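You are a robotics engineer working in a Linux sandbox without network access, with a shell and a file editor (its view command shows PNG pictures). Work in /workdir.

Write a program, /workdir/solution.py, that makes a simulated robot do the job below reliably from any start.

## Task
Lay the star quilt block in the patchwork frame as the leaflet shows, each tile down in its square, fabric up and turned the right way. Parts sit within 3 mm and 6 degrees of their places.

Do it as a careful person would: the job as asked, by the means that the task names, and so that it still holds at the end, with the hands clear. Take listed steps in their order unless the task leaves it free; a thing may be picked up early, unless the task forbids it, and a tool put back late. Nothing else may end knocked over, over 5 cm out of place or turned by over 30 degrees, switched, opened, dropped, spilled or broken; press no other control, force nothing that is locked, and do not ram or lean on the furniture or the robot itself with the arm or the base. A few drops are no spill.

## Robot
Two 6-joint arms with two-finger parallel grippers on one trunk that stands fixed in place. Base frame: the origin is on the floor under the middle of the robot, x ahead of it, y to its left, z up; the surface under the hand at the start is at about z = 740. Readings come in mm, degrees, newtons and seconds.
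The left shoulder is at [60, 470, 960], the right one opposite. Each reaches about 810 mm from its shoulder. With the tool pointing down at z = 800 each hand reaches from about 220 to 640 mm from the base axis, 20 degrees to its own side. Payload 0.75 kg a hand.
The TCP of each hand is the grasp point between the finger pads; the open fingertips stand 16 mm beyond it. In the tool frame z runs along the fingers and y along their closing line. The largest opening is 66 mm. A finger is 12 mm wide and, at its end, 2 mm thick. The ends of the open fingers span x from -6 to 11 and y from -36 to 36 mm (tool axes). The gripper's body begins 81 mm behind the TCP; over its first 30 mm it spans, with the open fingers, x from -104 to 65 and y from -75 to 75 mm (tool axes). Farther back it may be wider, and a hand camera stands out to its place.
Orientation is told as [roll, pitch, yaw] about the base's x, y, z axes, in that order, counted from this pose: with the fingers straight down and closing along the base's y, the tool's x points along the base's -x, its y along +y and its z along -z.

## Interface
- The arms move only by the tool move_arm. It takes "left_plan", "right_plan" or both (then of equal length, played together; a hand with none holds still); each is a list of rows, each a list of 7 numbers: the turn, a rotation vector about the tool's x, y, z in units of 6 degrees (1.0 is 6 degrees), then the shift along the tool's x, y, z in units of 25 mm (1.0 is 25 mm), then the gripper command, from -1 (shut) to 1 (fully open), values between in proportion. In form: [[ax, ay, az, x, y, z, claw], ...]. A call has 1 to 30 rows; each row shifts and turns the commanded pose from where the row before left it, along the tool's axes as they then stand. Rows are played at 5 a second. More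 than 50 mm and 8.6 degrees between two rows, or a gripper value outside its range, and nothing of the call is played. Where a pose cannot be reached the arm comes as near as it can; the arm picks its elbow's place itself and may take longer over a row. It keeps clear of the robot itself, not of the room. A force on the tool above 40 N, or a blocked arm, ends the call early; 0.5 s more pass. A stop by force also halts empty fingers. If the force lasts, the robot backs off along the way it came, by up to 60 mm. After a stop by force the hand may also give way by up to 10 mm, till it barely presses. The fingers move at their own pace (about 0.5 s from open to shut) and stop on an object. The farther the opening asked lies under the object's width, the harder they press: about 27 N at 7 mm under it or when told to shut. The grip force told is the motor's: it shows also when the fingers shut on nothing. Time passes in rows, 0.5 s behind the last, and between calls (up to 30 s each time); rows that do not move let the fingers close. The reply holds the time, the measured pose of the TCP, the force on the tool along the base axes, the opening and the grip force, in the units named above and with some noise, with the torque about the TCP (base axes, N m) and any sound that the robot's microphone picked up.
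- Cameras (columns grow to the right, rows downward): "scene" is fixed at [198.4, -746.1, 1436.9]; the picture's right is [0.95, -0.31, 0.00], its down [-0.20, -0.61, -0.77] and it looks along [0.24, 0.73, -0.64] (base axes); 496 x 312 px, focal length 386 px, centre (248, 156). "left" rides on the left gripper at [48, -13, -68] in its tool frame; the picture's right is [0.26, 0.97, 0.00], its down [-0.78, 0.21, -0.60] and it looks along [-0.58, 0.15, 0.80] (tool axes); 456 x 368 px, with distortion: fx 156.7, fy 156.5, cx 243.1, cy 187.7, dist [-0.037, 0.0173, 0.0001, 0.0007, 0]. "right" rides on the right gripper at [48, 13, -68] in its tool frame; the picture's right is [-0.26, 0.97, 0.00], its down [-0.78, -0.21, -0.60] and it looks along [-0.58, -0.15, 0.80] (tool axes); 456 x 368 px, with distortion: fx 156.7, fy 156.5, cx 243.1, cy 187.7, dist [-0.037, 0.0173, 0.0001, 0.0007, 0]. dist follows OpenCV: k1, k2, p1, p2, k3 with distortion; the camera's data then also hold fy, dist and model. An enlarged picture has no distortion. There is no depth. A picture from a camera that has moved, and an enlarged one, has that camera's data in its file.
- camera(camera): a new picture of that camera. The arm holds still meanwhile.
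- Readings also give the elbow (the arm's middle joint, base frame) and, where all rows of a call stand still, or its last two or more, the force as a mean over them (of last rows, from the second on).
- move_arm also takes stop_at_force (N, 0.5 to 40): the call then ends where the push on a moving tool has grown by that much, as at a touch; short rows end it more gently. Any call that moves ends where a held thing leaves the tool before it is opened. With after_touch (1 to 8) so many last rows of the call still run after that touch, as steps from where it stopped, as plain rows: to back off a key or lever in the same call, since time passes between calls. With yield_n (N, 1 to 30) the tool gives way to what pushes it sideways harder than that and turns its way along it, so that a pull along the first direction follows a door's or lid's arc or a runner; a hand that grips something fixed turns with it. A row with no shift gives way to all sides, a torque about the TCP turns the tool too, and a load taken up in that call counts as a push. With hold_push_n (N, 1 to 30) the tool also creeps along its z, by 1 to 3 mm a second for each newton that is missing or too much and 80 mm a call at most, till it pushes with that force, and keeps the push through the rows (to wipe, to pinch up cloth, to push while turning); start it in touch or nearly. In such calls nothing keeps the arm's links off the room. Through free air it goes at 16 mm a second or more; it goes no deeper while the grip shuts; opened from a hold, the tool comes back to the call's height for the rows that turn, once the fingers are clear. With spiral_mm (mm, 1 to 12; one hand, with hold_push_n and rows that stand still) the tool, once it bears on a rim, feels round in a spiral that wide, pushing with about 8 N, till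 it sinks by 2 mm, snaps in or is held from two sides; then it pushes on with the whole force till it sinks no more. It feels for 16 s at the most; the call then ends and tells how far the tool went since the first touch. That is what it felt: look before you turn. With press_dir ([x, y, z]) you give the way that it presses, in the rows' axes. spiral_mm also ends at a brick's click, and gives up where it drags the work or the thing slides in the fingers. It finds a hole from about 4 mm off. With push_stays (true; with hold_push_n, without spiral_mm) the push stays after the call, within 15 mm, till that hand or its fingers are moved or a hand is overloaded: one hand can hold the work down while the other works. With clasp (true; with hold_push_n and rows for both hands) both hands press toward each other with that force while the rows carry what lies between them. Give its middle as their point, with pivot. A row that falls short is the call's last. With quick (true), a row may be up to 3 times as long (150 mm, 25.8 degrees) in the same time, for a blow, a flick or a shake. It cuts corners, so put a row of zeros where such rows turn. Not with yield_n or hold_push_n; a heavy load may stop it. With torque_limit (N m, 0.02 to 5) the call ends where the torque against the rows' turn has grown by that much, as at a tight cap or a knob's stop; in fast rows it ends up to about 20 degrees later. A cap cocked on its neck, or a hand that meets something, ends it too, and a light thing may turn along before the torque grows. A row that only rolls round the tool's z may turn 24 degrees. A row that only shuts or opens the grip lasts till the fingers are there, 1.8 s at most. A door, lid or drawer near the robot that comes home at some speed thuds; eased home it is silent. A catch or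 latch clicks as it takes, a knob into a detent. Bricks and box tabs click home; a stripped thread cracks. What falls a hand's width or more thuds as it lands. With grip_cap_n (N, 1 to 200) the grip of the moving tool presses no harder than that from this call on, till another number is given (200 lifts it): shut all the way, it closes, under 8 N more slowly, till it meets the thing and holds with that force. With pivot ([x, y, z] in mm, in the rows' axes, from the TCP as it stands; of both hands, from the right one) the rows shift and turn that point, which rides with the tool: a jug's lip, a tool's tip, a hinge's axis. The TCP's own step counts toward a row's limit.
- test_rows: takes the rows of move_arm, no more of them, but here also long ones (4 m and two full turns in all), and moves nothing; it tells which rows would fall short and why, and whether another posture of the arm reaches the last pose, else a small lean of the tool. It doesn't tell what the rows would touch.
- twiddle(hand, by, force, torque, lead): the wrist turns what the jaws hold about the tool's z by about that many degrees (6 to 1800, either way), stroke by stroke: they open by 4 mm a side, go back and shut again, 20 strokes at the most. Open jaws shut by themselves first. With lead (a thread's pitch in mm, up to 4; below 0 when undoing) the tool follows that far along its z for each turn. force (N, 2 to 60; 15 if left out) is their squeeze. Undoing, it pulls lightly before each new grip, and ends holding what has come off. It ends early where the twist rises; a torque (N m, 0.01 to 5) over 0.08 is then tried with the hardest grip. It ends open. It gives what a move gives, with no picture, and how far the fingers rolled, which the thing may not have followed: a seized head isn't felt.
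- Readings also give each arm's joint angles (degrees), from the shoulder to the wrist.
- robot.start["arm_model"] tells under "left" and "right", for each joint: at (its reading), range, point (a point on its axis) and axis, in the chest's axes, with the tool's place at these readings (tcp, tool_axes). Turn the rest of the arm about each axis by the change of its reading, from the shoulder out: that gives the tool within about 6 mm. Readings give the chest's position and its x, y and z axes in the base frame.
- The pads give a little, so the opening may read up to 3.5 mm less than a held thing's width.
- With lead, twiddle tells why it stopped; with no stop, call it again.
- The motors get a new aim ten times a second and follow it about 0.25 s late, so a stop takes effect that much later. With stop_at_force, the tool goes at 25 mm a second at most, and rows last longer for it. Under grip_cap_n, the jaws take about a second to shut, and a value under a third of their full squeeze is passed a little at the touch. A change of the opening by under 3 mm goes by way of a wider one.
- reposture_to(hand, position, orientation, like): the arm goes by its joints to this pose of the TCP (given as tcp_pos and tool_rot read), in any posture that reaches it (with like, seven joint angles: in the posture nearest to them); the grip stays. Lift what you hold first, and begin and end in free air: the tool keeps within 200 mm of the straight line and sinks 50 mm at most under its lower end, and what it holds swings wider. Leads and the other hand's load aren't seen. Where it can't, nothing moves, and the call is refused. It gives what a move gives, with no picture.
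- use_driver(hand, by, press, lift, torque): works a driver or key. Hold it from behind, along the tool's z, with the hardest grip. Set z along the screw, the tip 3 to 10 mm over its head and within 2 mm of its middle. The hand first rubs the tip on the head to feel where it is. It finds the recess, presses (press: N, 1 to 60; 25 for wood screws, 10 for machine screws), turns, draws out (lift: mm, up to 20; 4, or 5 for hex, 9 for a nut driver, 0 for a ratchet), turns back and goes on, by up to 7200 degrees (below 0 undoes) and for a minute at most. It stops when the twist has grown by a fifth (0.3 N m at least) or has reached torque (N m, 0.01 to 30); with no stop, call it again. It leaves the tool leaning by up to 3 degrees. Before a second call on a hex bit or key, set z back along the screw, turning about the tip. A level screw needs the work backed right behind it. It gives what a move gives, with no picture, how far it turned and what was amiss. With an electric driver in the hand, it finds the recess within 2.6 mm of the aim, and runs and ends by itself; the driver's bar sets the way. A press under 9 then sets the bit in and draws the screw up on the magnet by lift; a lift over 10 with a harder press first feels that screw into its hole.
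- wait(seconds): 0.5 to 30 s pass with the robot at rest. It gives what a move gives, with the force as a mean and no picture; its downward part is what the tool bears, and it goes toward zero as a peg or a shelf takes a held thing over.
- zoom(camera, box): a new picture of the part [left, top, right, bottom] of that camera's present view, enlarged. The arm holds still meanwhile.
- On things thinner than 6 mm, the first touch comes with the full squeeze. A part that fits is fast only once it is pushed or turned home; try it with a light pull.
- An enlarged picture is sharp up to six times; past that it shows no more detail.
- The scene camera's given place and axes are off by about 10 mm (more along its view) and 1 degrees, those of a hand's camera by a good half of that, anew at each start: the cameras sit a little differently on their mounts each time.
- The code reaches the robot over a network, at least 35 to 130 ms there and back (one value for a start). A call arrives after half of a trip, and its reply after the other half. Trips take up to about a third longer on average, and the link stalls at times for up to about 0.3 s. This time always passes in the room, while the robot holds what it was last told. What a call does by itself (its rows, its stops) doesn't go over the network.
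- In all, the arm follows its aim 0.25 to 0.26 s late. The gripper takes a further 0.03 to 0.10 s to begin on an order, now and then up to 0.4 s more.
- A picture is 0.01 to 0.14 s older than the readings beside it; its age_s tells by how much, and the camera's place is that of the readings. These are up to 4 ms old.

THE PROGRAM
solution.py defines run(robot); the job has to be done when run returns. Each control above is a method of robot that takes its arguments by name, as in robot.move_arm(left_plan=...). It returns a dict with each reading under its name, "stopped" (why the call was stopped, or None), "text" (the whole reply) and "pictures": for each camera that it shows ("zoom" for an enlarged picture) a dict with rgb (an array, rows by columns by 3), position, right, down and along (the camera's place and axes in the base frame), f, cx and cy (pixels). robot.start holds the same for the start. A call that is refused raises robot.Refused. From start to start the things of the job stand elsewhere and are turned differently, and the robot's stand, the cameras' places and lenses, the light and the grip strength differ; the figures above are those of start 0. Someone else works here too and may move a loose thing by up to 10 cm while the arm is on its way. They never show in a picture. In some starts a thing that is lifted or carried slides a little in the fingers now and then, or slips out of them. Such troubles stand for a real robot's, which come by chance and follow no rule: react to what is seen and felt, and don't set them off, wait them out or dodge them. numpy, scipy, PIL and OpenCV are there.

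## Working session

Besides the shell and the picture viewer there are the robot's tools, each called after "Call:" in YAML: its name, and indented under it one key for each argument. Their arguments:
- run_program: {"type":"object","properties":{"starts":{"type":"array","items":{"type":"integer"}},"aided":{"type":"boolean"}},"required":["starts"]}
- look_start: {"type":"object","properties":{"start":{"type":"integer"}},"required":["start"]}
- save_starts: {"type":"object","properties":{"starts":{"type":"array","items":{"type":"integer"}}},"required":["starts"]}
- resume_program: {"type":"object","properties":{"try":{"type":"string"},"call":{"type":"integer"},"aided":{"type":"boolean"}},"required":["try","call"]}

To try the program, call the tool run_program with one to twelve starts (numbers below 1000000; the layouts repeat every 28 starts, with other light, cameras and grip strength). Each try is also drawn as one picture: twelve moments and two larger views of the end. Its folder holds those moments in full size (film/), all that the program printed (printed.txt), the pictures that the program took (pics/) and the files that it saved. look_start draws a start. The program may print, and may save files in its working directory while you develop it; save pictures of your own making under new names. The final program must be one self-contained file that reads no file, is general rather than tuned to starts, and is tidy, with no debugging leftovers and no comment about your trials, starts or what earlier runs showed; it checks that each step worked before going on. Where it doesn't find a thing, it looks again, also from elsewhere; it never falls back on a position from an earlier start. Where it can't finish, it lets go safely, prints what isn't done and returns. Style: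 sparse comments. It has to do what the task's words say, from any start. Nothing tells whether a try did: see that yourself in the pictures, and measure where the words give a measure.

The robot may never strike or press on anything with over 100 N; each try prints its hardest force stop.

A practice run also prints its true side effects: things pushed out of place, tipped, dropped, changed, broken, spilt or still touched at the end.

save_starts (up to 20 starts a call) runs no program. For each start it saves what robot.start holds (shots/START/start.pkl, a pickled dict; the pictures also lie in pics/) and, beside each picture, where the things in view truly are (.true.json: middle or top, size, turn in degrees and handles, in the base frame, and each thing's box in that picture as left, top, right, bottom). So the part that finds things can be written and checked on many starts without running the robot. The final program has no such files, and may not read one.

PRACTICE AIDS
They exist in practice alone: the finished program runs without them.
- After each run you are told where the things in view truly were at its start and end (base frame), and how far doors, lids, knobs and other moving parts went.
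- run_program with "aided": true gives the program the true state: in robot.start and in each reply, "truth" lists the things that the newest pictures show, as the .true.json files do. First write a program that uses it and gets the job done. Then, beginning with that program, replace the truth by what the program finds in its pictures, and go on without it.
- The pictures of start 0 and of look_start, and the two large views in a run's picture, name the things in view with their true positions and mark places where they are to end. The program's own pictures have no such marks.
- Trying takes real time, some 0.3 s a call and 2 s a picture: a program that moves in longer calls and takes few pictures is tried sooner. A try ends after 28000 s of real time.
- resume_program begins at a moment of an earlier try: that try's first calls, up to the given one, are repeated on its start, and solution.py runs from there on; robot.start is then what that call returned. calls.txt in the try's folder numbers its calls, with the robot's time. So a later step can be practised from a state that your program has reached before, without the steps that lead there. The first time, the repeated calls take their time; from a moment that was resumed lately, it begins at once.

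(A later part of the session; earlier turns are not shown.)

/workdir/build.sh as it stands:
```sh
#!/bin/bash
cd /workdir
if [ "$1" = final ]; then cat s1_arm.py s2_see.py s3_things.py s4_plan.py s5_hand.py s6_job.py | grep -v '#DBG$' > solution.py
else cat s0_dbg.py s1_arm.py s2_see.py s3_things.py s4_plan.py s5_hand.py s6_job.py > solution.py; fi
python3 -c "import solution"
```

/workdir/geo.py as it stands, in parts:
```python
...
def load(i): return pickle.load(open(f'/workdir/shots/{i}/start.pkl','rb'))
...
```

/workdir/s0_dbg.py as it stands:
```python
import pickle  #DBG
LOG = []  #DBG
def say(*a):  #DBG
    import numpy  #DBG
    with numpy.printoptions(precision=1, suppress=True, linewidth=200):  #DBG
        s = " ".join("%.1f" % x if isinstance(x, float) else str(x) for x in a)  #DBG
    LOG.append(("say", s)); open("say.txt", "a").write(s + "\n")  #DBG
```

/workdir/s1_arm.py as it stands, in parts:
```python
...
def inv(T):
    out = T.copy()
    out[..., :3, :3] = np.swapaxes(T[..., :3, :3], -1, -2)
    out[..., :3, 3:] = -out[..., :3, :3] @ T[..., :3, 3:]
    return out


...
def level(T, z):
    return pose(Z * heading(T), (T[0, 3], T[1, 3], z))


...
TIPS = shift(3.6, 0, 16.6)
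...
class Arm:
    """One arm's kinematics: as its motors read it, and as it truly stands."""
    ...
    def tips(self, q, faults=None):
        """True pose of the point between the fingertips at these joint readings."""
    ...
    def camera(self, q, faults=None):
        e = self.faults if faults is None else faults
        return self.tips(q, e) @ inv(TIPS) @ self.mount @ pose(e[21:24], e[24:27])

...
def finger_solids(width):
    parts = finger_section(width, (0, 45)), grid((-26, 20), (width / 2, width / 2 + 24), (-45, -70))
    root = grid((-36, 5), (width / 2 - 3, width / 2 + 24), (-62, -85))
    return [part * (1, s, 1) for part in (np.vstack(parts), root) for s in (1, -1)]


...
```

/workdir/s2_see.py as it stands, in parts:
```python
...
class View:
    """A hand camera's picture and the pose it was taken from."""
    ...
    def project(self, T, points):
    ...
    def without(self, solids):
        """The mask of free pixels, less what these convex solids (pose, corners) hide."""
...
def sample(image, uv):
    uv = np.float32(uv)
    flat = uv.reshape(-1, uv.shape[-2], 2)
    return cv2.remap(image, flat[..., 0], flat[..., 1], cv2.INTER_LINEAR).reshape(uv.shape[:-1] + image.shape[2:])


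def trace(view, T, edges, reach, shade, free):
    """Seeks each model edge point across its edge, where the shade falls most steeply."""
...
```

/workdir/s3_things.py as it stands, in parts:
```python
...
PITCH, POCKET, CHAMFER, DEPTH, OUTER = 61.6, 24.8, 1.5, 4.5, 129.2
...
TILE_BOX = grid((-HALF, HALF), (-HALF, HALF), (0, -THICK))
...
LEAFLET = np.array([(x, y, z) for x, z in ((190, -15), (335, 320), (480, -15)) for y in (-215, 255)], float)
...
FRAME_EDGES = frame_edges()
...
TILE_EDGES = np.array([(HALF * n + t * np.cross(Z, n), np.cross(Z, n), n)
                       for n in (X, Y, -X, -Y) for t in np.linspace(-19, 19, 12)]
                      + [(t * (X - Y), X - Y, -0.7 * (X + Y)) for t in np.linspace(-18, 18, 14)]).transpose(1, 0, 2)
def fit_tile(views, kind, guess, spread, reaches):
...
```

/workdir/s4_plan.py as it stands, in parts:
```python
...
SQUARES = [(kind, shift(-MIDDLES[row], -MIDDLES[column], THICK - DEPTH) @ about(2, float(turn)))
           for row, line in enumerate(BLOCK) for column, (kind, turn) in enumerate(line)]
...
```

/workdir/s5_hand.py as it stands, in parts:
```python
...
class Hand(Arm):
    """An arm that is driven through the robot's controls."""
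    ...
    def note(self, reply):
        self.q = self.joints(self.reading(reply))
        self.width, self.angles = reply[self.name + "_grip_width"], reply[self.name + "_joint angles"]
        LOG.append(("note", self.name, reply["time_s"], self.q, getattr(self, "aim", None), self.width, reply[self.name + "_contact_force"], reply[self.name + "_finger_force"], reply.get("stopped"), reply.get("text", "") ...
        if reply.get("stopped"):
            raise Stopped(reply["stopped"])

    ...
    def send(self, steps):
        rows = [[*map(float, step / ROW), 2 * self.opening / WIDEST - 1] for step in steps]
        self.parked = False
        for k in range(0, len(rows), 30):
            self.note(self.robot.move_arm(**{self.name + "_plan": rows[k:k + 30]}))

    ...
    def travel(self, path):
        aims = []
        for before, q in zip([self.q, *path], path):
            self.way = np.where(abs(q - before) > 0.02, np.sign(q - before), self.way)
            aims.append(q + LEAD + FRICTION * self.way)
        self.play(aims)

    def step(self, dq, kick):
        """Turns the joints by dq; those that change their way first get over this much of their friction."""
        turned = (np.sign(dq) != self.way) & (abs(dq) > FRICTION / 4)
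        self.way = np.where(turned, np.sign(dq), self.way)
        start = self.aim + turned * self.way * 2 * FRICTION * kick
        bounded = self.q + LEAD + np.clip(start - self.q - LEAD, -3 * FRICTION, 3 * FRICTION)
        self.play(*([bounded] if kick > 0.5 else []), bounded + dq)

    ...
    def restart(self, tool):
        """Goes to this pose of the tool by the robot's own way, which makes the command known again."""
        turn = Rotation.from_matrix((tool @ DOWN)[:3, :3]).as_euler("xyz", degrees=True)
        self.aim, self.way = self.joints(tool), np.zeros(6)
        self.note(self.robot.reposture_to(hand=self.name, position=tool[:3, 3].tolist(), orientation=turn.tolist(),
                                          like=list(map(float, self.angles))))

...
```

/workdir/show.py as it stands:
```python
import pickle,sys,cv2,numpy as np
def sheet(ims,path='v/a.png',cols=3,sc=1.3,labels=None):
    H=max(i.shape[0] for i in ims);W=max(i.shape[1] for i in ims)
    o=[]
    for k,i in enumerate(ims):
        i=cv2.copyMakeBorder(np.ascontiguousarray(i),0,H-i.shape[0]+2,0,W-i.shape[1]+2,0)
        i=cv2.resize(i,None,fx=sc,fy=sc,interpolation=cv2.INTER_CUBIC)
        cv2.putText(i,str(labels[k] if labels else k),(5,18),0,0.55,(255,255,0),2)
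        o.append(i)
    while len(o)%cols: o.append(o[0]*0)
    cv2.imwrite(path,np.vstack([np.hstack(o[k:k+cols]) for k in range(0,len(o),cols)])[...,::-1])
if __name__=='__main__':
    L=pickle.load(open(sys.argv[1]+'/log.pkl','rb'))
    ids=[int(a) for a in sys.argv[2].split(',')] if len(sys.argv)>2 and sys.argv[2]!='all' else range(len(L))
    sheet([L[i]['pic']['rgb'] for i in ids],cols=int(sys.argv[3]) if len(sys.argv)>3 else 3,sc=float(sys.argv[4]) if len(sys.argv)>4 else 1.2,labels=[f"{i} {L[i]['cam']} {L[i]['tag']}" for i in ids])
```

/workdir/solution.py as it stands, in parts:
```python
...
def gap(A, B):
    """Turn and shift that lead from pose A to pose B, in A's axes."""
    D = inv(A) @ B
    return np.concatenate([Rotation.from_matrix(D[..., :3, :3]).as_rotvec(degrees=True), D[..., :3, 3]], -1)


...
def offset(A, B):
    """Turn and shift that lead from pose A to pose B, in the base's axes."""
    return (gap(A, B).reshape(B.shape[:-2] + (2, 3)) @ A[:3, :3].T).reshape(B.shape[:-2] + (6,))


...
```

View /workdir/runs/014_start0/film.png

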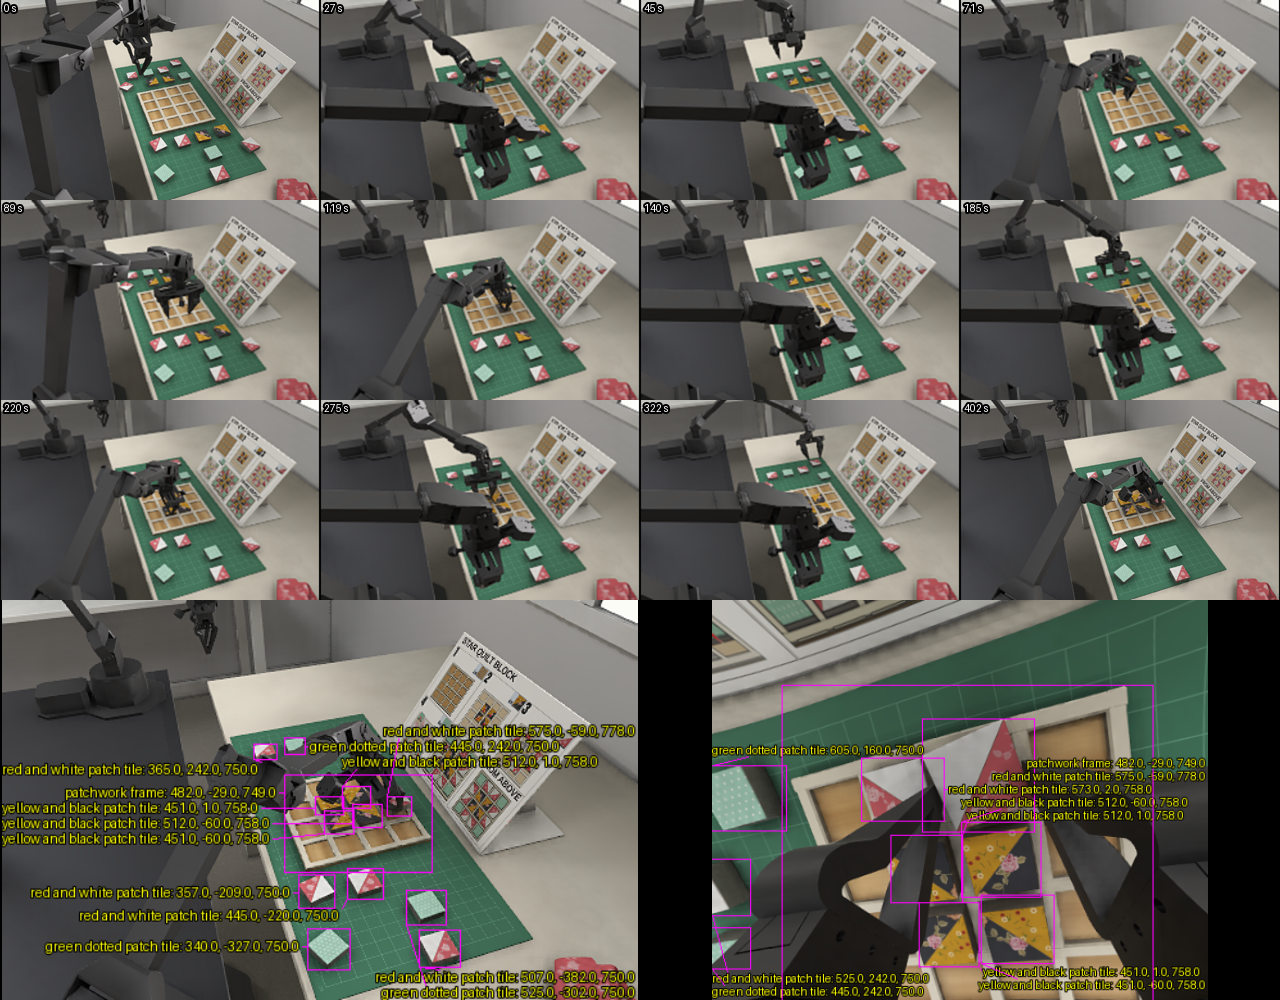

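```bash
cd /workdir && cat > lg.py <<'E'
import sys,pickle
from solution import *
np.set_printoptions(precision=1,suppress=True,linewidth=220)
def dump(run,a,b,kinds=None):
    L=pickle.load(open(f'runs/{run}/log.pkl','rb'));n=-1
    for e in L:
        if e[0]=='look': n+=1
        if not a<=n<=b or (kinds and e[0] not in kinds): continue
        if e[0]=='look': print('LOOK',n,e[1],e[2],e[3],e[4])
        elif e[0]=='miss': print('   miss',e[1],e[2])
        elif e[0]=='note': print('   note %.0f'%e[2],e[4]-e[3] if e[4] is not None else '',e[5],e[6],e[7],e[8] or '')
        elif e[0]=='frame': print('   frame',offset(e[1],e[2]),e[3],'%.2f'%e[4],e[5])
        elif e[0]=='hold': print('   hold',gap(e[1],e[2]),'%.2f %.2f'%e[3:5],e[5])
        elif e[0]=='measure': print('   meas',e[1],e[3][:3,3],gap(e[2],e[3]),'%.2f %.2f n%d d%.0f'%e[4:8])
        elif e[0]=='say': print(e[1])
        elif e[0]=='moved' and e[1]>.3: print('   moved %.1f'%e[1])
if __name__=='__main__': dump(sys.argv[1],int(sys.argv[2]),int(sys.argv[3]),sys.argv[4:])
E
python3 lg.py 014_start0 16 24 look miss frame hold say moved measure | cut -c1-150
```

```text
LOOK 16 seat right [  46.2   53.4   49.7    0.4   78.4 -131.4] 57.8
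   frame [-0.   0.   0.  -0.1  0.1  0.4] 127 0.83 [0.1 0.1 0.1 0.1 0.1 0.1]
  seat 10 [-0.9 -1.9  0.6  0.  -0.6 -1.3] 0.81 0.69
   moved 2.3
LOOK 17 pick left [-37.2  46.5  70.7   4.7  58.1 143.2] 58.0
   meas 0 [510.  139.  758.2] [-0.3  1.7 -0.1 -0.1  0.6 -0. ] 0.56 0.72 n1 d101
   miss 0 [ 0.3 -0.2  0.7  4.9  4.5  0.7]
   miss 1 [ 0.2 -0.1 -0.1  0.5 -1.   2.3]
   miss 0 [-0.1  0.1  0.4  0.4  3.1 -3.3]
   miss 1 [-0.2 -0.   0.2 -0.5  1.2  0.8]
pick left 0 [509.4 139. ] 270.0 9.0 0.0 w 46.8 True
   moved 1.3
LOOK 18 lay0 left [ -45.9   63.4   36.6   -7.8   77.4 -135.7] 46.8
   hold [ 0.4  0.3  0.3  3.2 -0.6 -0.3] 0.61 0.74 [0.8 0.8 0.3 0.1 0.1 0.3]
   frame [ 0.2 -0.  -0.3 -0.1 -0.8  0.2] 50 0.76 [0.2 0.2 0.1 0.2 0.3 0.2]
  lay 0 tip 0 [ -1.   -0.7  -1.   -1.8  -7.  -11.6]
   miss 0 [-1.  -0.7 -1.  -1.8 -7.2 -3.5]
   miss 1 [-0.2 -0.3 -0.2  0.6 -1.5 -2.8]
   miss 0 [ 0.8  0.8  0.2 -1.6  3.6 -6.5]
   miss 1 [-0.3 -0.2 -0.2  1.8 -1.   2.2]
   miss 2 [-0.1  0.1  0.   0.9 -0.4  2.9]
   miss 3 [-0.2  0.2  0.3  0.2 -1.   4.7]
   miss 4 [-0.3 -0.   0.   0.5 -1.4  4.7]
   miss 5 [-0.3 -0.4 -0.3  2.  -1.8  4.5]
   miss 6 [ 0.2 -0.1  0.1  0.6  0.4  3.1]
   moved 1.7
LOOK 19 lay1 left [ -46.3   64.9   36.5   -8.3   74.7 -134.5] 46.8
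   hold [ 0.2  0.1  0.1 -0.1  0.   0. ] 0.68 0.74 [0.8 0.8 0.3 0.1 0.1 0.3]
   frame [ 0.   0.1  0.3  0.5  0.3 -0.4] 50 0.82 [0.2 0.2 0.2 0.3 0.4 0.5]
  lay 1 tip 0 [ 0.2 -0.1  0.4 -0.9  0.8  2.5]
   miss 0 [ 0.2 -0.1  0.4 -0.8  0.8  2.5]
   miss 1 [-0.1 -0.7 -0.   1.2 -0.8  0.6]
   miss 2 [ 0.4 -0.1 -0.3 -1.   1.4 -1.1]
   miss 3 [-0.2 -0.2 -0.1 -0.7 -0.9 -1.1]
   miss 4 [-0.2  0.   0.1 -1.1 -0.4 -2.6]
   miss 5 [ 0.2  0.5  0.1 -1.4  2.1 -2.7]
   miss 6 [-0.2 -0.2  0.1  1.3  0.6 -1. ]
   miss 7 [-0.3 -0.3 -0.2  1.4  0.1 -1. ]
   miss 8 [-0.4 -0.1  0.1  0.3 -0.6 -1.9]
   moved 1.4
LOOK 20 lay2 left [ -46.4   64.8   35.8   -7.7   75.8 -135.1] 46.8
   hold [-0.1  0.2 -0.1 -0.1  0.1  0.1] 0.68 0.77 [0.8 0.9 0.3 0.1 0.1 0.3]
   frame [ 0.   0.1 -0.  -0.1 -0.1  0.3] 48 0.81 [0.3 0.2 0.2 0.3 0.4 0.6]
  lay 2 tip 0 [-0.7  0.1  0.2 -1.3 -0.1 -2.1]
   miss 0 [-0.7  0.1  0.2 -1.3 -0.2 -2.1]
   miss 1 [-0.4 -0.4  0.   1.3 -0.1 -2.1]
   miss 2 [ 0.2  0.2 -0.1 -1.9  1.3 -2.5]
   miss 3 [-0.4 -0.4 -0.1  0.4 -0.8 -1.8]
   miss 4 [-0.3 -0.3 -0.1 -0.1 -0.3 -3.3]
   miss 5 [-0.2  0.  -0.1 -1.5  0.2 -2.9]
   miss 6 [-0.2  0.   0.1 -0.5  0.6 -2.9]
   moved 1.3
LOOK 21 lay3 left [ -46.4   64.7   35.9   -7.9   75.5 -135.1] 46.8
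   hold [ 0.1 -0.1  0.1  0.2 -0.1 -0.1] 0.71 0.74 [0.8 0.8 0.3 0.1 0.1 0.3]
   frame [ 0.   0.1  0.   0.1  0.5 -0.1] 47 0.72 [0.2 0.2 0.1 0.3 0.3 0.5]
  lay 3 tip 0 [-0.2  0.   0.  -1.6  1.2 -2.7]
   miss 0 [-0.2  0.   0.  -1.6  1.2 -2.7]
   miss 1 [-0.5 -0.5  0.   2.  -0.5  0.5]
   miss 2 [-0.3 -0.3  0.   1.3  0.4  1.2]
   miss 3 [-0.2 -0.3  0.   0.2 -0.6  1.1]
   moved 1.6
LOOK 22 lay4 left [ -46.3   64.8   36.3   -8.    75.2 -134.9] 46.8
   hold [ 0.3 -0.1 -0.  -0.1  0.   0. ] 0.65 0.79 [0.8 0.9 0.3 0.1 0.1 0.3]
   frame [ 0.3 -0.  -0.4 -0.5 -1.  -0.2] 42 0.65 [0.2 0.3 0.1 0.3 0.3 0.5]
  lay 4 tip 0 [-0.3 -0.5 -0.3 -1.8 -1.   0.9]
   miss 0 [-0.3 -0.5 -0.3 -1.8 -1.1  0.9]
   miss 1 [-0.3 -0.7 -0.1  1.2 -0.3  0.9]
   miss 2 [-0.2 -0.4  0.2  0.8  0.3  1. ]
   miss 3 [-0.2 -0.1 -0.  -0.3  0.4  1.1]
   moved 1.4
LOOK 23 seat left [ -46.3   62.1   33.8   -7.6   81.  -135.4] 57.9
   frame [-0.   0.1  0.4  0.5  0.5 -0. ] 93 0.81 [0.1 0.1 0.1 0.1 0.1 0.1]
  seat 9 [ 3.6 -0.5  0.4 -0.6 -0.3  1.1] 0.71 0.70
   moved 1.3
LOOK 24 pick left [ -45.4   59.4   43.4  -11.7   71.6 -133.3] 57.9
   meas 0 [464.    1.1 766.6] [ 1.  -0.6  0.1  0.  -0.7  0.2] 0.73 0.74 n1 d103
   miss 0 [-0.2 -0.  -0.1 -2.3 -3.   1.2]
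   miss 1 [-0.1 -0.2 -0.1  1.  -0.5  2.4]
   miss 0 [-0.3 -0.3  0.4  2.   0.3  2.4]
   miss 1 [-0.  -0.4  0.3  1.3  0.7  2.2]
   miss 2 [-0.  -0.4  0.   0.5 -0.2  2.4]
   miss 3 [-0.3 -0.6 -0.2  0.9 -1.4  2.8]
   miss 4 [-0.3 -0.5 -0.3  0.6 -1.2  2.7]
   miss 5 [ 0.1 -0.1  0.3 -0.7 -0.4  2.8]
   miss 6 [ 0.2 -0.2  0.1  0.2 -0.5 -2.8]
   miss 7 [ 0.4  0.5 -0.1 -0.9  1.4 -4.9]
   miss 8 [ 0.5  0.6 -0.1 -0.9  1.6 -5.1]
   miss 9 [ 0.6  0.8 -0.2 -2.   2.1 -4. ]
   miss 10 [-0.1  0.2  0.2  0.8 -0.2  1.9]
pick left 0 [464.    0.4] 270.0 9.0 0.0 w 46.7 True
   moved 1.2
```

```bash
cd /workdir && cat > e7.py <<'E'
def run(robot):
    rng=np.random.default_rng(0);out=[]
    h=Hand(robot,'left');h.restart(h.home@inv(TIPS))
    q0=np.array([-46.3,55.8,36.3,-8,75.2,-134.9])
    h.travel(np.linspace(h.q,q0,20)[1:])
    for t in range(24):
        dq=rng.normal(size=6)*np.array([.2,.5,.5,.3,.3,.3])*(1 if t%4 else 4);dq-=.3*(h.q-q0)
        before=h.q.copy();h.step(dq,.4);Q=[h.q.copy()]
        for k in range(5):
            if t%2: h.note(robot.wait(seconds=.5))
            else: h.send(np.zeros((1,6)))
            Q.append(h.q.copy())
        out.append((before,h.aim.copy(),np.array(Q),np.array([h.tips(q)[:3,3] for q in Q])))
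    pickle.dump(out,open('out.pkl','wb'))
E
cat s0_dbg.py s1_arm.py s2_see.py s3_things.py s4_plan.py s5_hand.py e7.py > solution.py
```

```text
(no output)
```

Call:
run_program:
  starts: [0]

```text
start 0: the program ran to its end; ended at 136 s after 146 calls; force stops 0; side effects: none; picture: runs/015_start0/film.png
truly, at the start (base frame, mm): yellow and black patch tile middle [525.0, 160.0, 750.0], turned -180.0 degrees; red and white patch tile middle [357.0, -209.0, 750.0], turned -78.0 degrees; red and white patch tile middle [507.0, -382.0, 750.0], turned 89.0 degrees; green dotted patch tile middle [340.0, -327.0, 750.0], turned 24.0 degrees; yellow and black patch tile middle [445.0, 160.0, 750.0], turned -90.0 degrees; red and white patch tile middle [445.0, -220.0, 750.0], turned 93.0 degrees; red and white patch tile middle [525.0, 242.0, 750.0], turned -176.0 degrees; green dotted patch tile middle [445.0, 242.0, 750.0], turned 88.0 degrees; yellow and black patch tile middle [605.0, -220.0, 750.0], turned 0.0 degrees; red and white patch tile middle [365.0, 242.0, 750.0], turned 89.0 degrees; red and white patch tile middle [668.0, -311.0, 750.0], turned 14.0 degrees; green dotted patch tile middle [605.0, 160.0, 750.0], turned 92.0 degrees; yellow and black patch tile middle [525.0, -220.0, 750.0], turned 177.0 degrees; red and white patch tile middle [607.0, 284.0, 750.0], turned -176.0 degrees; red and white patch tile middle [320.0, 164.0, 750.0], turned -141.0 degrees; green dotted patch tile middle [525.0, -302.0, 750.0], turned 3.0 degrees
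truly, at the end (base frame, mm): yellow and black patch tile middle [525.0, 160.0, 750.0], turned -180.0 degrees; red and white patch tile middle [357.0, -209.0, 750.0], turned -78.0 degrees; red and white patch tile middle [507.0, -382.0, 750.0], turned 89.0 degrees; green dotted patch tile middle [340.0, -327.0, 750.0], turned 24.0 degrees; yellow and black patch tile middle [445.0, 160.0, 750.0], turned -90.0 degrees; red and white patch tile middle [445.0, -220.0, 750.0], turned 93.0 degrees; red and white patch tile middle [525.0, 242.0, 750.0], turned -176.0 degrees; green dotted patch tile middle [445.0, 242.0, 750.0], turned 88.0 degrees; yellow and black patch tile middle [605.0, -220.0, 750.0], turned 0.0 degrees; red and white patch tile middle [365.0, 242.0, 750.0], turned 89.0 degrees; red and white patch tile middle [668.0, -311.0, 750.0], turned 14.0 degrees; green dotted patch tile middle [605.0, 160.0, 750.0], turned 92.0 degrees; yellow and black patch tile middle [525.0, -220.0, 750.0], turned 177.0 degrees; red and white patch tile middle [607.0, 284.0, 750.0], turned -176.0 degrees; red and white patch tile middle [320.0, 164.0, 750.0], turned -141.0 degrees; green dotted patch tile middle [525.0, -302.0, 750.0], turned 3.0 degrees
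```

```bash
cd /workdir && python3 - <<'E'
import pickle,numpy as np
np.set_printoptions(precision=2,suppress=True,linewidth=220)
o=pickle.load(open('runs/015_start0/out.pkl','rb'))
for t,(b,aim,Q,P) in enumerate(o):
    print(t,'wait' if t%2 else 'row ',np.linalg.norm(np.diff(P,axis=0),axis=1),Q[0]-b,Q[-1]-Q[0],aim-Q[-1])
E
```

```text
0 row  [0.26 1.93 0.3  0.   0.14] [ 0.3  -0.07  0.82  0.18 -1.    0.74] [ 0.04 -0.12  0.61  0.12 -0.35  0.08] [-0.01 -1.41  0.24  0.22 -0.44 -0.05]
1 wait [0.38 0.2  0.24 0.1  0.2 ] [ 0.    0.28 -0.47 -0.15 -0.06 -0.29] [ 0.05  0.04  0.11 -0.09 -0.21  0.09] [ 0.16 -0.57 -0.54 -0.08 -0.1  -0.27]
2 row  [0.72 0.14 0.1  0.1  0.15] [-0.5   0.14 -1.05  0.    0.41 -0.63] [-0.05  0.01 -0.1  -0.08  0.02  0.06] [ 0.02 -0.93 -0.29 -0.11 -0.09  0.11]
3 wait [0.4  0.14 0.1  0.14 0.42] [ 0.27  0.75 -1.02  0.36  0.78 -0.03] [ 0.03 -0.08  0.31 -0.03 -0.24  0.46] [ 0.07 -1.22  0.43  0.31 -0.63  0.15]
4 row  [0.71 0.17 0.2  0.1  0.1 ] [ 0.77  0.18 -0.46 -0.79 -0.81  0.35] [-0.   -0.12  0.15 -0.   -0.31 -0.01] [ 0.04 -1.43 -0.46 -0.17 -0.3   0.02]
5 wait [0.42 0.41 0.42 0.37 0.34] [-0.35  0.01 -0.05  0.34  0.69  0.09] [-0.01 -0.15 -0.03  0.01  0.04 -0.04] [-0.17 -2.44  0.31  0.12 -0.3  -0.07]
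6 row  [0.17 0.22 0.2  0.41 0.2 ] [-0.24 -0.16  0.24  0.62 -0.14  0.03] [-0.03 -0.07  0.04  0.01  0.03 -0.03] [-0.14 -2.59  0.82  0.11 -0.68  0.23]
7 wait [0.89 0.22 0.21 0.24 0.2 ] [ 0.08 -0.17  1.23  0.04  0.28  0.56] [ 0.07 -0.23  0.44 -0.07 -0.14  0.02] [ 0.11 -2.05 -0.41 -0.17  0.09  0.07]
8 row  [0.22 0.22 0.3  0.24 0.24] [ 1.62  1.43  0.91 -1.28 -0.08  0.33] [-0.01  0.1   0.01  0.    0.04  0.01] [-0.13 -0.4  -0.79 -0.35  0.28  0.18]
9 wait [0.51 0.34 0.35 0.24 0.24] [-1.16  0.21 -0.92  0.43  0.3  -0.47] [ 0.01 -0.23  0.25  0.06 -0.37 -0.01] [ 0.05 -1.46 -0.76 -0.06 -0.12 -0.26]
10 row  [0.4  0.24 0.1  0.22 0.14] [-0.02 -0.41  0.67 -0.06  0.09 -0.45] [-0.03  0.03 -0.2   0.01  0.31 -0.06] [-0.19 -2.24 -0.22  0.06  0.05 -0.12]
11 wait [0.7  0.8  0.42 0.32 0.33] [-0.03 -0.01 -0.05 -0.39  0.58 -0.13] [ 0.1  -0.11 -0.14 -0.08  0.05  0.08] [ 0.03 -1.93 -0.11 -0.09 -0.51 -0.  ]
12 row  [0.3  0.2  0.14 0.21 0.22] [ 0.6  -1.25  3.16 -1.08 -1.47  0.89] [ 0.02 -0.12  0.08 -0.06 -0.04 -0.06] [-0.01 -2.24 -0.06 -0.14 -0.19  0.44]
13 wait [0.6  0.22 0.1  0.14 0.17] [-0.53  0.07 -0.6   0.52  0.03 -0.56] [-0.07  0.07 -0.25  0.08  0.11 -0.03] [ 0.05 -0.72 -0.83 -0.    0.16  0.04]
14 row  [0.1  0.14 0.   0.14 0.1 ] [-0.39  0.4  -1.65  0.75  0.83  0.2 ] [-0.02  0.01 -0.06  0.08 -0.03 -0.05] [-0.01 -0.88  0.1   0.11 -0.57  0.48]
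15 wait [1.22 0.17 0.1  0.2  0.14] [-0.07  0.1   0.23  0.02 -0.22  0.27] [-0.04  0.27 -0.45  0.08 -0.04 -0.09] [-0.05 -0.65 -0.45  0.09 -0.19  0.36]
16 row  [1.51 0.44 0.68 0.42 0.43] [ 0.01  0.13 -3.94 -1.06  1.17  0.84] [ 0.   -0.15 -0.3  -0.01  0.18  0.02] [ 0.17 -2.78  0.63 -0.45 -0.81  0.4 ]
17 wait [0.37 0.2  0.22 0.22 0.22] [-0.17 -1.05  1.9   0.09 -1.21 -0.44] [ 0.02 -0.33  0.6  -0.09 -0.33  0.08] [ 0.06 -2.23 -0.24 -0.04 -0.03  0.11]
18 row  [0.24 0.   0.14 0.1  0.1 ] [-0.48 -0.06  0.19  0.57 -0.26 -0.38] [-0.02  0.03 -0.08  0.01  0.05 -0.03] [ 0.09 -1.21 -1.    0.01  0.62  0.13]
19 wait [0.52 0.22 0.4  0.2  0.32] [ 0.5   0.06 -0.51  0.36  1.67  0.09] [ 0.02 -0.06 -0.14  0.08  0.13 -0.03] [ 0.01 -2.14  0.77  0.2  -0.8   0.1 ]
20 row  [1.63 0.33 0.22 0.34 0.25] [ 0.48  1.35 -0.12 -0.9  -0.56 -1.25] [-0.    0.12  0.19 -0.07 -0.11 -0.03] [ 0.14 -1.11  1.06 -0.46 -0.86  0.12]
21 wait [0.36 0.14 0.1  0.1  0.35] [-0.36 -0.02  0.27  0.06 -0.19  0.36] [-0.02  0.13 -0.22 -0.01 -0.04  0.06] [-0.08 -1.41  0.92 -0.04 -1.04  0.1 ]
22 row  [0.67 0.24 0.22 0.21 0.24] [ 0.03 -0.1   0.2   0.76  0.13  0.36] [-0.03  0.16 -0.16  0.15  0.27 -0.05] [-0.07 -1.16  1.04 -0.08 -0.76  0.06]
23 wait [0.65 0.32 0.24 0.38 0.27] [-0.41 -0.22  1.44  0.05 -0.58  0.08] [-0.03  0.08  0.11  0.07  0.01 -0.01] [-0.16 -0.77 -0.18  0.21 -0.22 -0.06]
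```

```bash
cd /workdir && ./build.sh && python3 lg.py 014_start0 24 26 look hold say | cut -c1-150 && cat >> lg.py <<'E'
def looks(run):
    import geo
    L=pickle.load(open(f'runs/{run}/log.pkl','rb'));out=[]
    for i,e in enumerate(L):
        if e[0]=='look':
            a=Arm.__new__(Arm);a.name=e[2];a.side=1 if e[2]=='left' else -1;a.faults=e[6];a.mount=e[7]
            a.shoulder=e[11] if len(e)>11 else Arm(e[2],geo.load(int(run.split('start')[1])%28)).shoulder
            v=View(e[5],a.camera(e[3]),e[8]);v.free=v.without([(a.tips(e[3]),s) for s in finger_solids(e[4])]+[(e[9],LEAFLET)])
            v.tag,v.arm,v.q,v.frame,v.tiles,v.raw,v.width=e[1],a,e[3],e[9],e[10],e[5]['rgb'],e[4]
            v.after=list(itertools.takewhile(lambda x:x[0]!='look',L[i+1:]));out.append(v)
    return out
def crop(v,T,sc=4,r=45,pts=(),Ts=()):
    c=v.project(T,np.zeros((1,3)))[0];M=np.array([[sc,0,sc*(r-c[0])],[0,sc,sc*(r-c[1])]])
    im=cv2.warpAffine(v.raw,M,(2*r*sc,2*r*sc),flags=cv2.INTER_CUBIC);im=(255*(im/255)**.7).astype(np.uint8)
    for P,col in zip(Ts,((0,255,0),(255,0,255),(0,255,255))):
        for p in v.project(P,TILE_EDGES[0])@M[:,:2].T+M[:,2]: cv2.circle(im,tuple(np.int32(p.round())),1,col,-1)
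    for p in pts: cv2.circle(im,tuple(np.int32((M[:,:2]@p+M[:,2]).round())),1,(255,255,0),-1)
    return im
E
cat > c3.py <<'E'
from lg import *
from show import sheet
V=looks('014_start0');ims=[]
for n,v in enumerate(V):
    if v.tag=='seat':
        s=int([e for e in v.after if e[0]=='say'][0][1].split()[1]);F=[e for e in v.after if e[0]=='frame'][0][2];F=level(F,F[2,3]);k,S=SQUARES[s];S=F@S
        f=fit_tile([v],k,S,(6,6,10,10,10,6),(5,3,2,1.5));print(n,s,gap(S,f.T),f.doubt)
        ims.append(crop(v,S,Ts=(S,f.T)))
sheet(ims,cols=3,sc=1)
E
python3 c3.py
```

```text
LOOK 24 pick left [ -45.4   59.4   43.4  -11.7   71.6 -133.3] 57.9
pick left 0 [464.    0.4] 270.0 9.0 0.0 w 46.7 True
LOOK 25 lay0 left [ -45.8   64.6   35.7   -8.    77.9 -135.3] 46.7
   hold [-0.6  5.3 -0.3  0.4 -0.6 -2.1] 0.76 0.75 [1.1 0.9 0.2 0.1 0.1 0.3]
  lay 0 tip 0 [-6.5 -0.3 -0.  -0.5 -4.4 -2. ]
LOOK 26 lay1 left [ -44.6   60.4   46.   -13.3   67.5 -131.2] 46.7
   hold [ 0.  -0.9 -0.1 -0.  -0.   0. ] 0.73 0.73 [0.9 0.8 0.2 0.1 0.1 0.3]
  lay 1 tip 0 [ 0.9 -0.   0.2 -1.3  0.4  1.5]
4 6 [-0.06 -1.9   0.18  0.64 -0.66  1.31] [2.58 1.94 0.53 0.22 0.19 1.05]
10 5 [ 0.44 -2.04 -0.41 -0.31 -0.24 -0.7 ] [2.38 2.51 0.57 0.21 0.3  0.89]
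16 10 [-0.85 -1.88  0.58  0.05 -0.6  -1.34] [1.38 1.92 0.51 0.16 0.26 0.86]
23 9 [ 3.64 -0.49  0.44 -0.59 -0.31  1.13] [1.35 1.86 0.48 0.21 0.16 0.64]
28 9 [-0.31  0.08  0.04 -0.46  0.21 -0.8 ] [1.96 2.05 0.39 0.21 0.17 0.7 ]
35 1 [ 2.35 -1.59 -0.33  0.13 -0.02 -0.16] [1.44 1.63 0.48 0.18 0.19 0.81]
```

View /workdir/v/a.png

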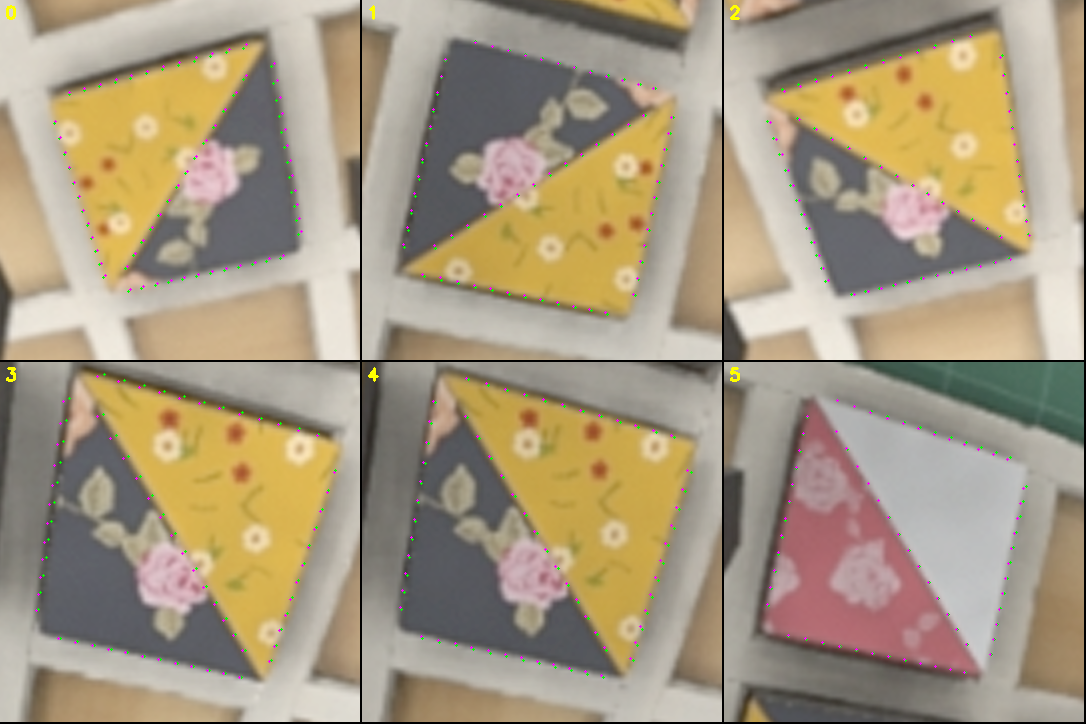

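```bash
cd /workdir && cat > c4.py <<'E'
from lg import *
import geo
np.set_printoptions(precision=2)
def data(run):
    L=pickle.load(open(f'runs/{run}/log.pkl','rb'));last={};D=[]
    N=[e for e in L if e[0]=='note' and e[4] is not None]
    for i,e in enumerate(N):
        if e[1] in last and (i+1==len(N) or not np.allclose(N[i+1][4],e[4])):
            p=last[e[1]];D.append((e[1]=='left',e[3],e[4]-e[3],e[4]-p[4],e[3]-p[3]))
        if e[1] not in last or i+1==len(N) or not np.allclose(N[i+1][4],e[4]): last[e[1]]=e
    return [np.array(x) for x in zip(*D)]
for run in sys.argv[1:]:
  left,q,off,da,dq=data(run)
  for side in (0,1):
    for j in range(6):
        o=[]
        for lo,hi in ((-999,-5),(-5,-.6),(-.6,-.15),(-.15,.15),(.15,.6),(.6,5),(5,999)):
            m=(left==side)&(dq[:,j]>lo)&(dq[:,j]<=hi)&(q[:,1]>35)
            o.append('%5.2f±%.2f(%3d)'%(off[m,j].mean(),off[m,j].std(),m.sum()) if m.sum() else ' '*15)
        print(side,j,*o)
E
python3 c4.py 014_start0
```

```text
0 0 -0.05±0.09(  3) -0.06±0.07(  2) -0.12±0.05(  6) -0.01±0.14( 48)  0.11±0.09( 10)  0.15±0.11(  3) -0.08±0.15(  8)
0 1 -2.27±0.19(  3) -2.29±0.38(  7) -2.01±0.46(  7) -1.44±0.65( 32) -0.42±0.25(  8) -0.34±0.17( 13) -0.17±0.18( 10)
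0 2 -1.32±0.38( 10) -0.82±0.58( 11) -0.72±0.37( 16) -0.72±0.46( 26) -0.77±0.60(  9) -0.94±0.92(  5)  0.31±0.31(  3)
0 3 -0.13±0.31(  6)  0.01±0.12(  7) -0.09±0.19( 12)  0.04±0.12( 36)  0.04±0.13( 13)  0.11±0.05(  3)  0.30±0.13(  3)
0 4 -0.25±0.23(  5)  0.06±0.47( 19)  0.09±0.27(  7)  0.12±0.33( 23) -0.06±0.23(  8)  0.27±0.44( 10)  0.38±0.23(  8)
0 5 -0.20±0.22(  9) -0.11±0.15(  6) -0.03±0.15( 18) -0.03±0.25( 23)  0.14±0.17( 16)  0.09±0.33(  4)  0.09±0.21(  4)
1 0 -0.07±0.06(  6) -0.02±0.15(  4) -0.16±0.13( 23) -0.00±0.14( 89)  0.08±0.12( 18) -0.02±0.05(  6) -0.04±0.20(  5)
1 1 -2.09±0.07(  4) -2.08±0.61( 14) -1.64±0.46( 10) -1.49±0.59( 73) -0.46±0.27( 17) -0.50±0.60( 25) -0.10±0.27(  8)
1 2 -1.58±0.82( 13) -1.06±0.72( 13) -0.65±0.47( 32) -0.67±0.45( 50) -0.51±0.42( 30) -0.76±0.66(  7) -0.04±0.69(  6)
1 3  0.03±0.29(  7) -0.24±0.17( 12)  0.04±0.22( 31)  0.09±0.20( 56)  0.05±0.14( 26)  0.29±0.35( 11)  0.14±0.22(  8)
1 4 -0.09±0.57(  7) -0.04±0.32( 27) -0.04±0.29( 35) -0.07±0.33( 30)  0.11±0.41( 21)  0.19±0.49( 17)  0.34±0.42( 14)
1 5 -0.28±0.24(  7) -0.17±0.45( 15) -0.10±0.23( 34)  0.08±0.29( 38)  0.15±0.25( 26)  0.11±0.25( 19)  0.19±0.23( 12)
```

```bash
cd /workdir && cat > c5.py <<'E'
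from lg import *
from show import sheet
run=sys.argv[1];V=looks(run);ims=[]
for n in map(int,sys.argv[2:]):
    v=V[n];H=[e for e in v.after if e[0]=='hold'];sol=[(T,TILE_BOX) for k,T,s in v.tiles]
    im=cv2.resize((255*(v.raw/255)**.7).astype(np.uint8),None,fx=1.5,fy=1.5,interpolation=cv2.INTER_CUBIC)
    def dot(P,c):
        for p in P: cv2.circle(im,tuple(np.int32(((p+.5)*1.5-.5).round())),1,c,-1)
    if H: T=v.arm.tips(v.q)@inv(H[0][2]);sol.append((T,TILE_BOX));dot(v.project(T,TILE_EDGES[0]),(0,255,255))
    free=v.without(sol);F=[e for e in v.after if e[0]=='frame'];F=F[0][2] if F else v.frame
    points, along, outward = FRAME_EDGES
    facing = (((inv(F) @ v.T)[:3, 3] - points) * (outward + Z)).sum(1) > 0
    points = points - CHAMFER * np.where(facing[:, None], Z, outward)
    (P,uv,nn,sp),seen=trace(v,F,(points, along, outward),1.5,lambda r:r[...,2],free)
    a=v.project(F,points);dot(a[sample(free,a)>0],(255,0,0));ok=abs(((v.project(F,P)-uv)*nn).sum(1))<.7;dot(uv[ok],(0,255,0));dot(uv[~ok],(255,255,0))
    im[cv2.resize(free,None,fx=1.5,fy=1.5)==0,2]+=40
    ims.append(im)
sheet(ims,cols=2,sc=1,labels=sys.argv[2:])
E
python3 c5.py 014_start0 20 22 33 37
```

```text
(no output)
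```

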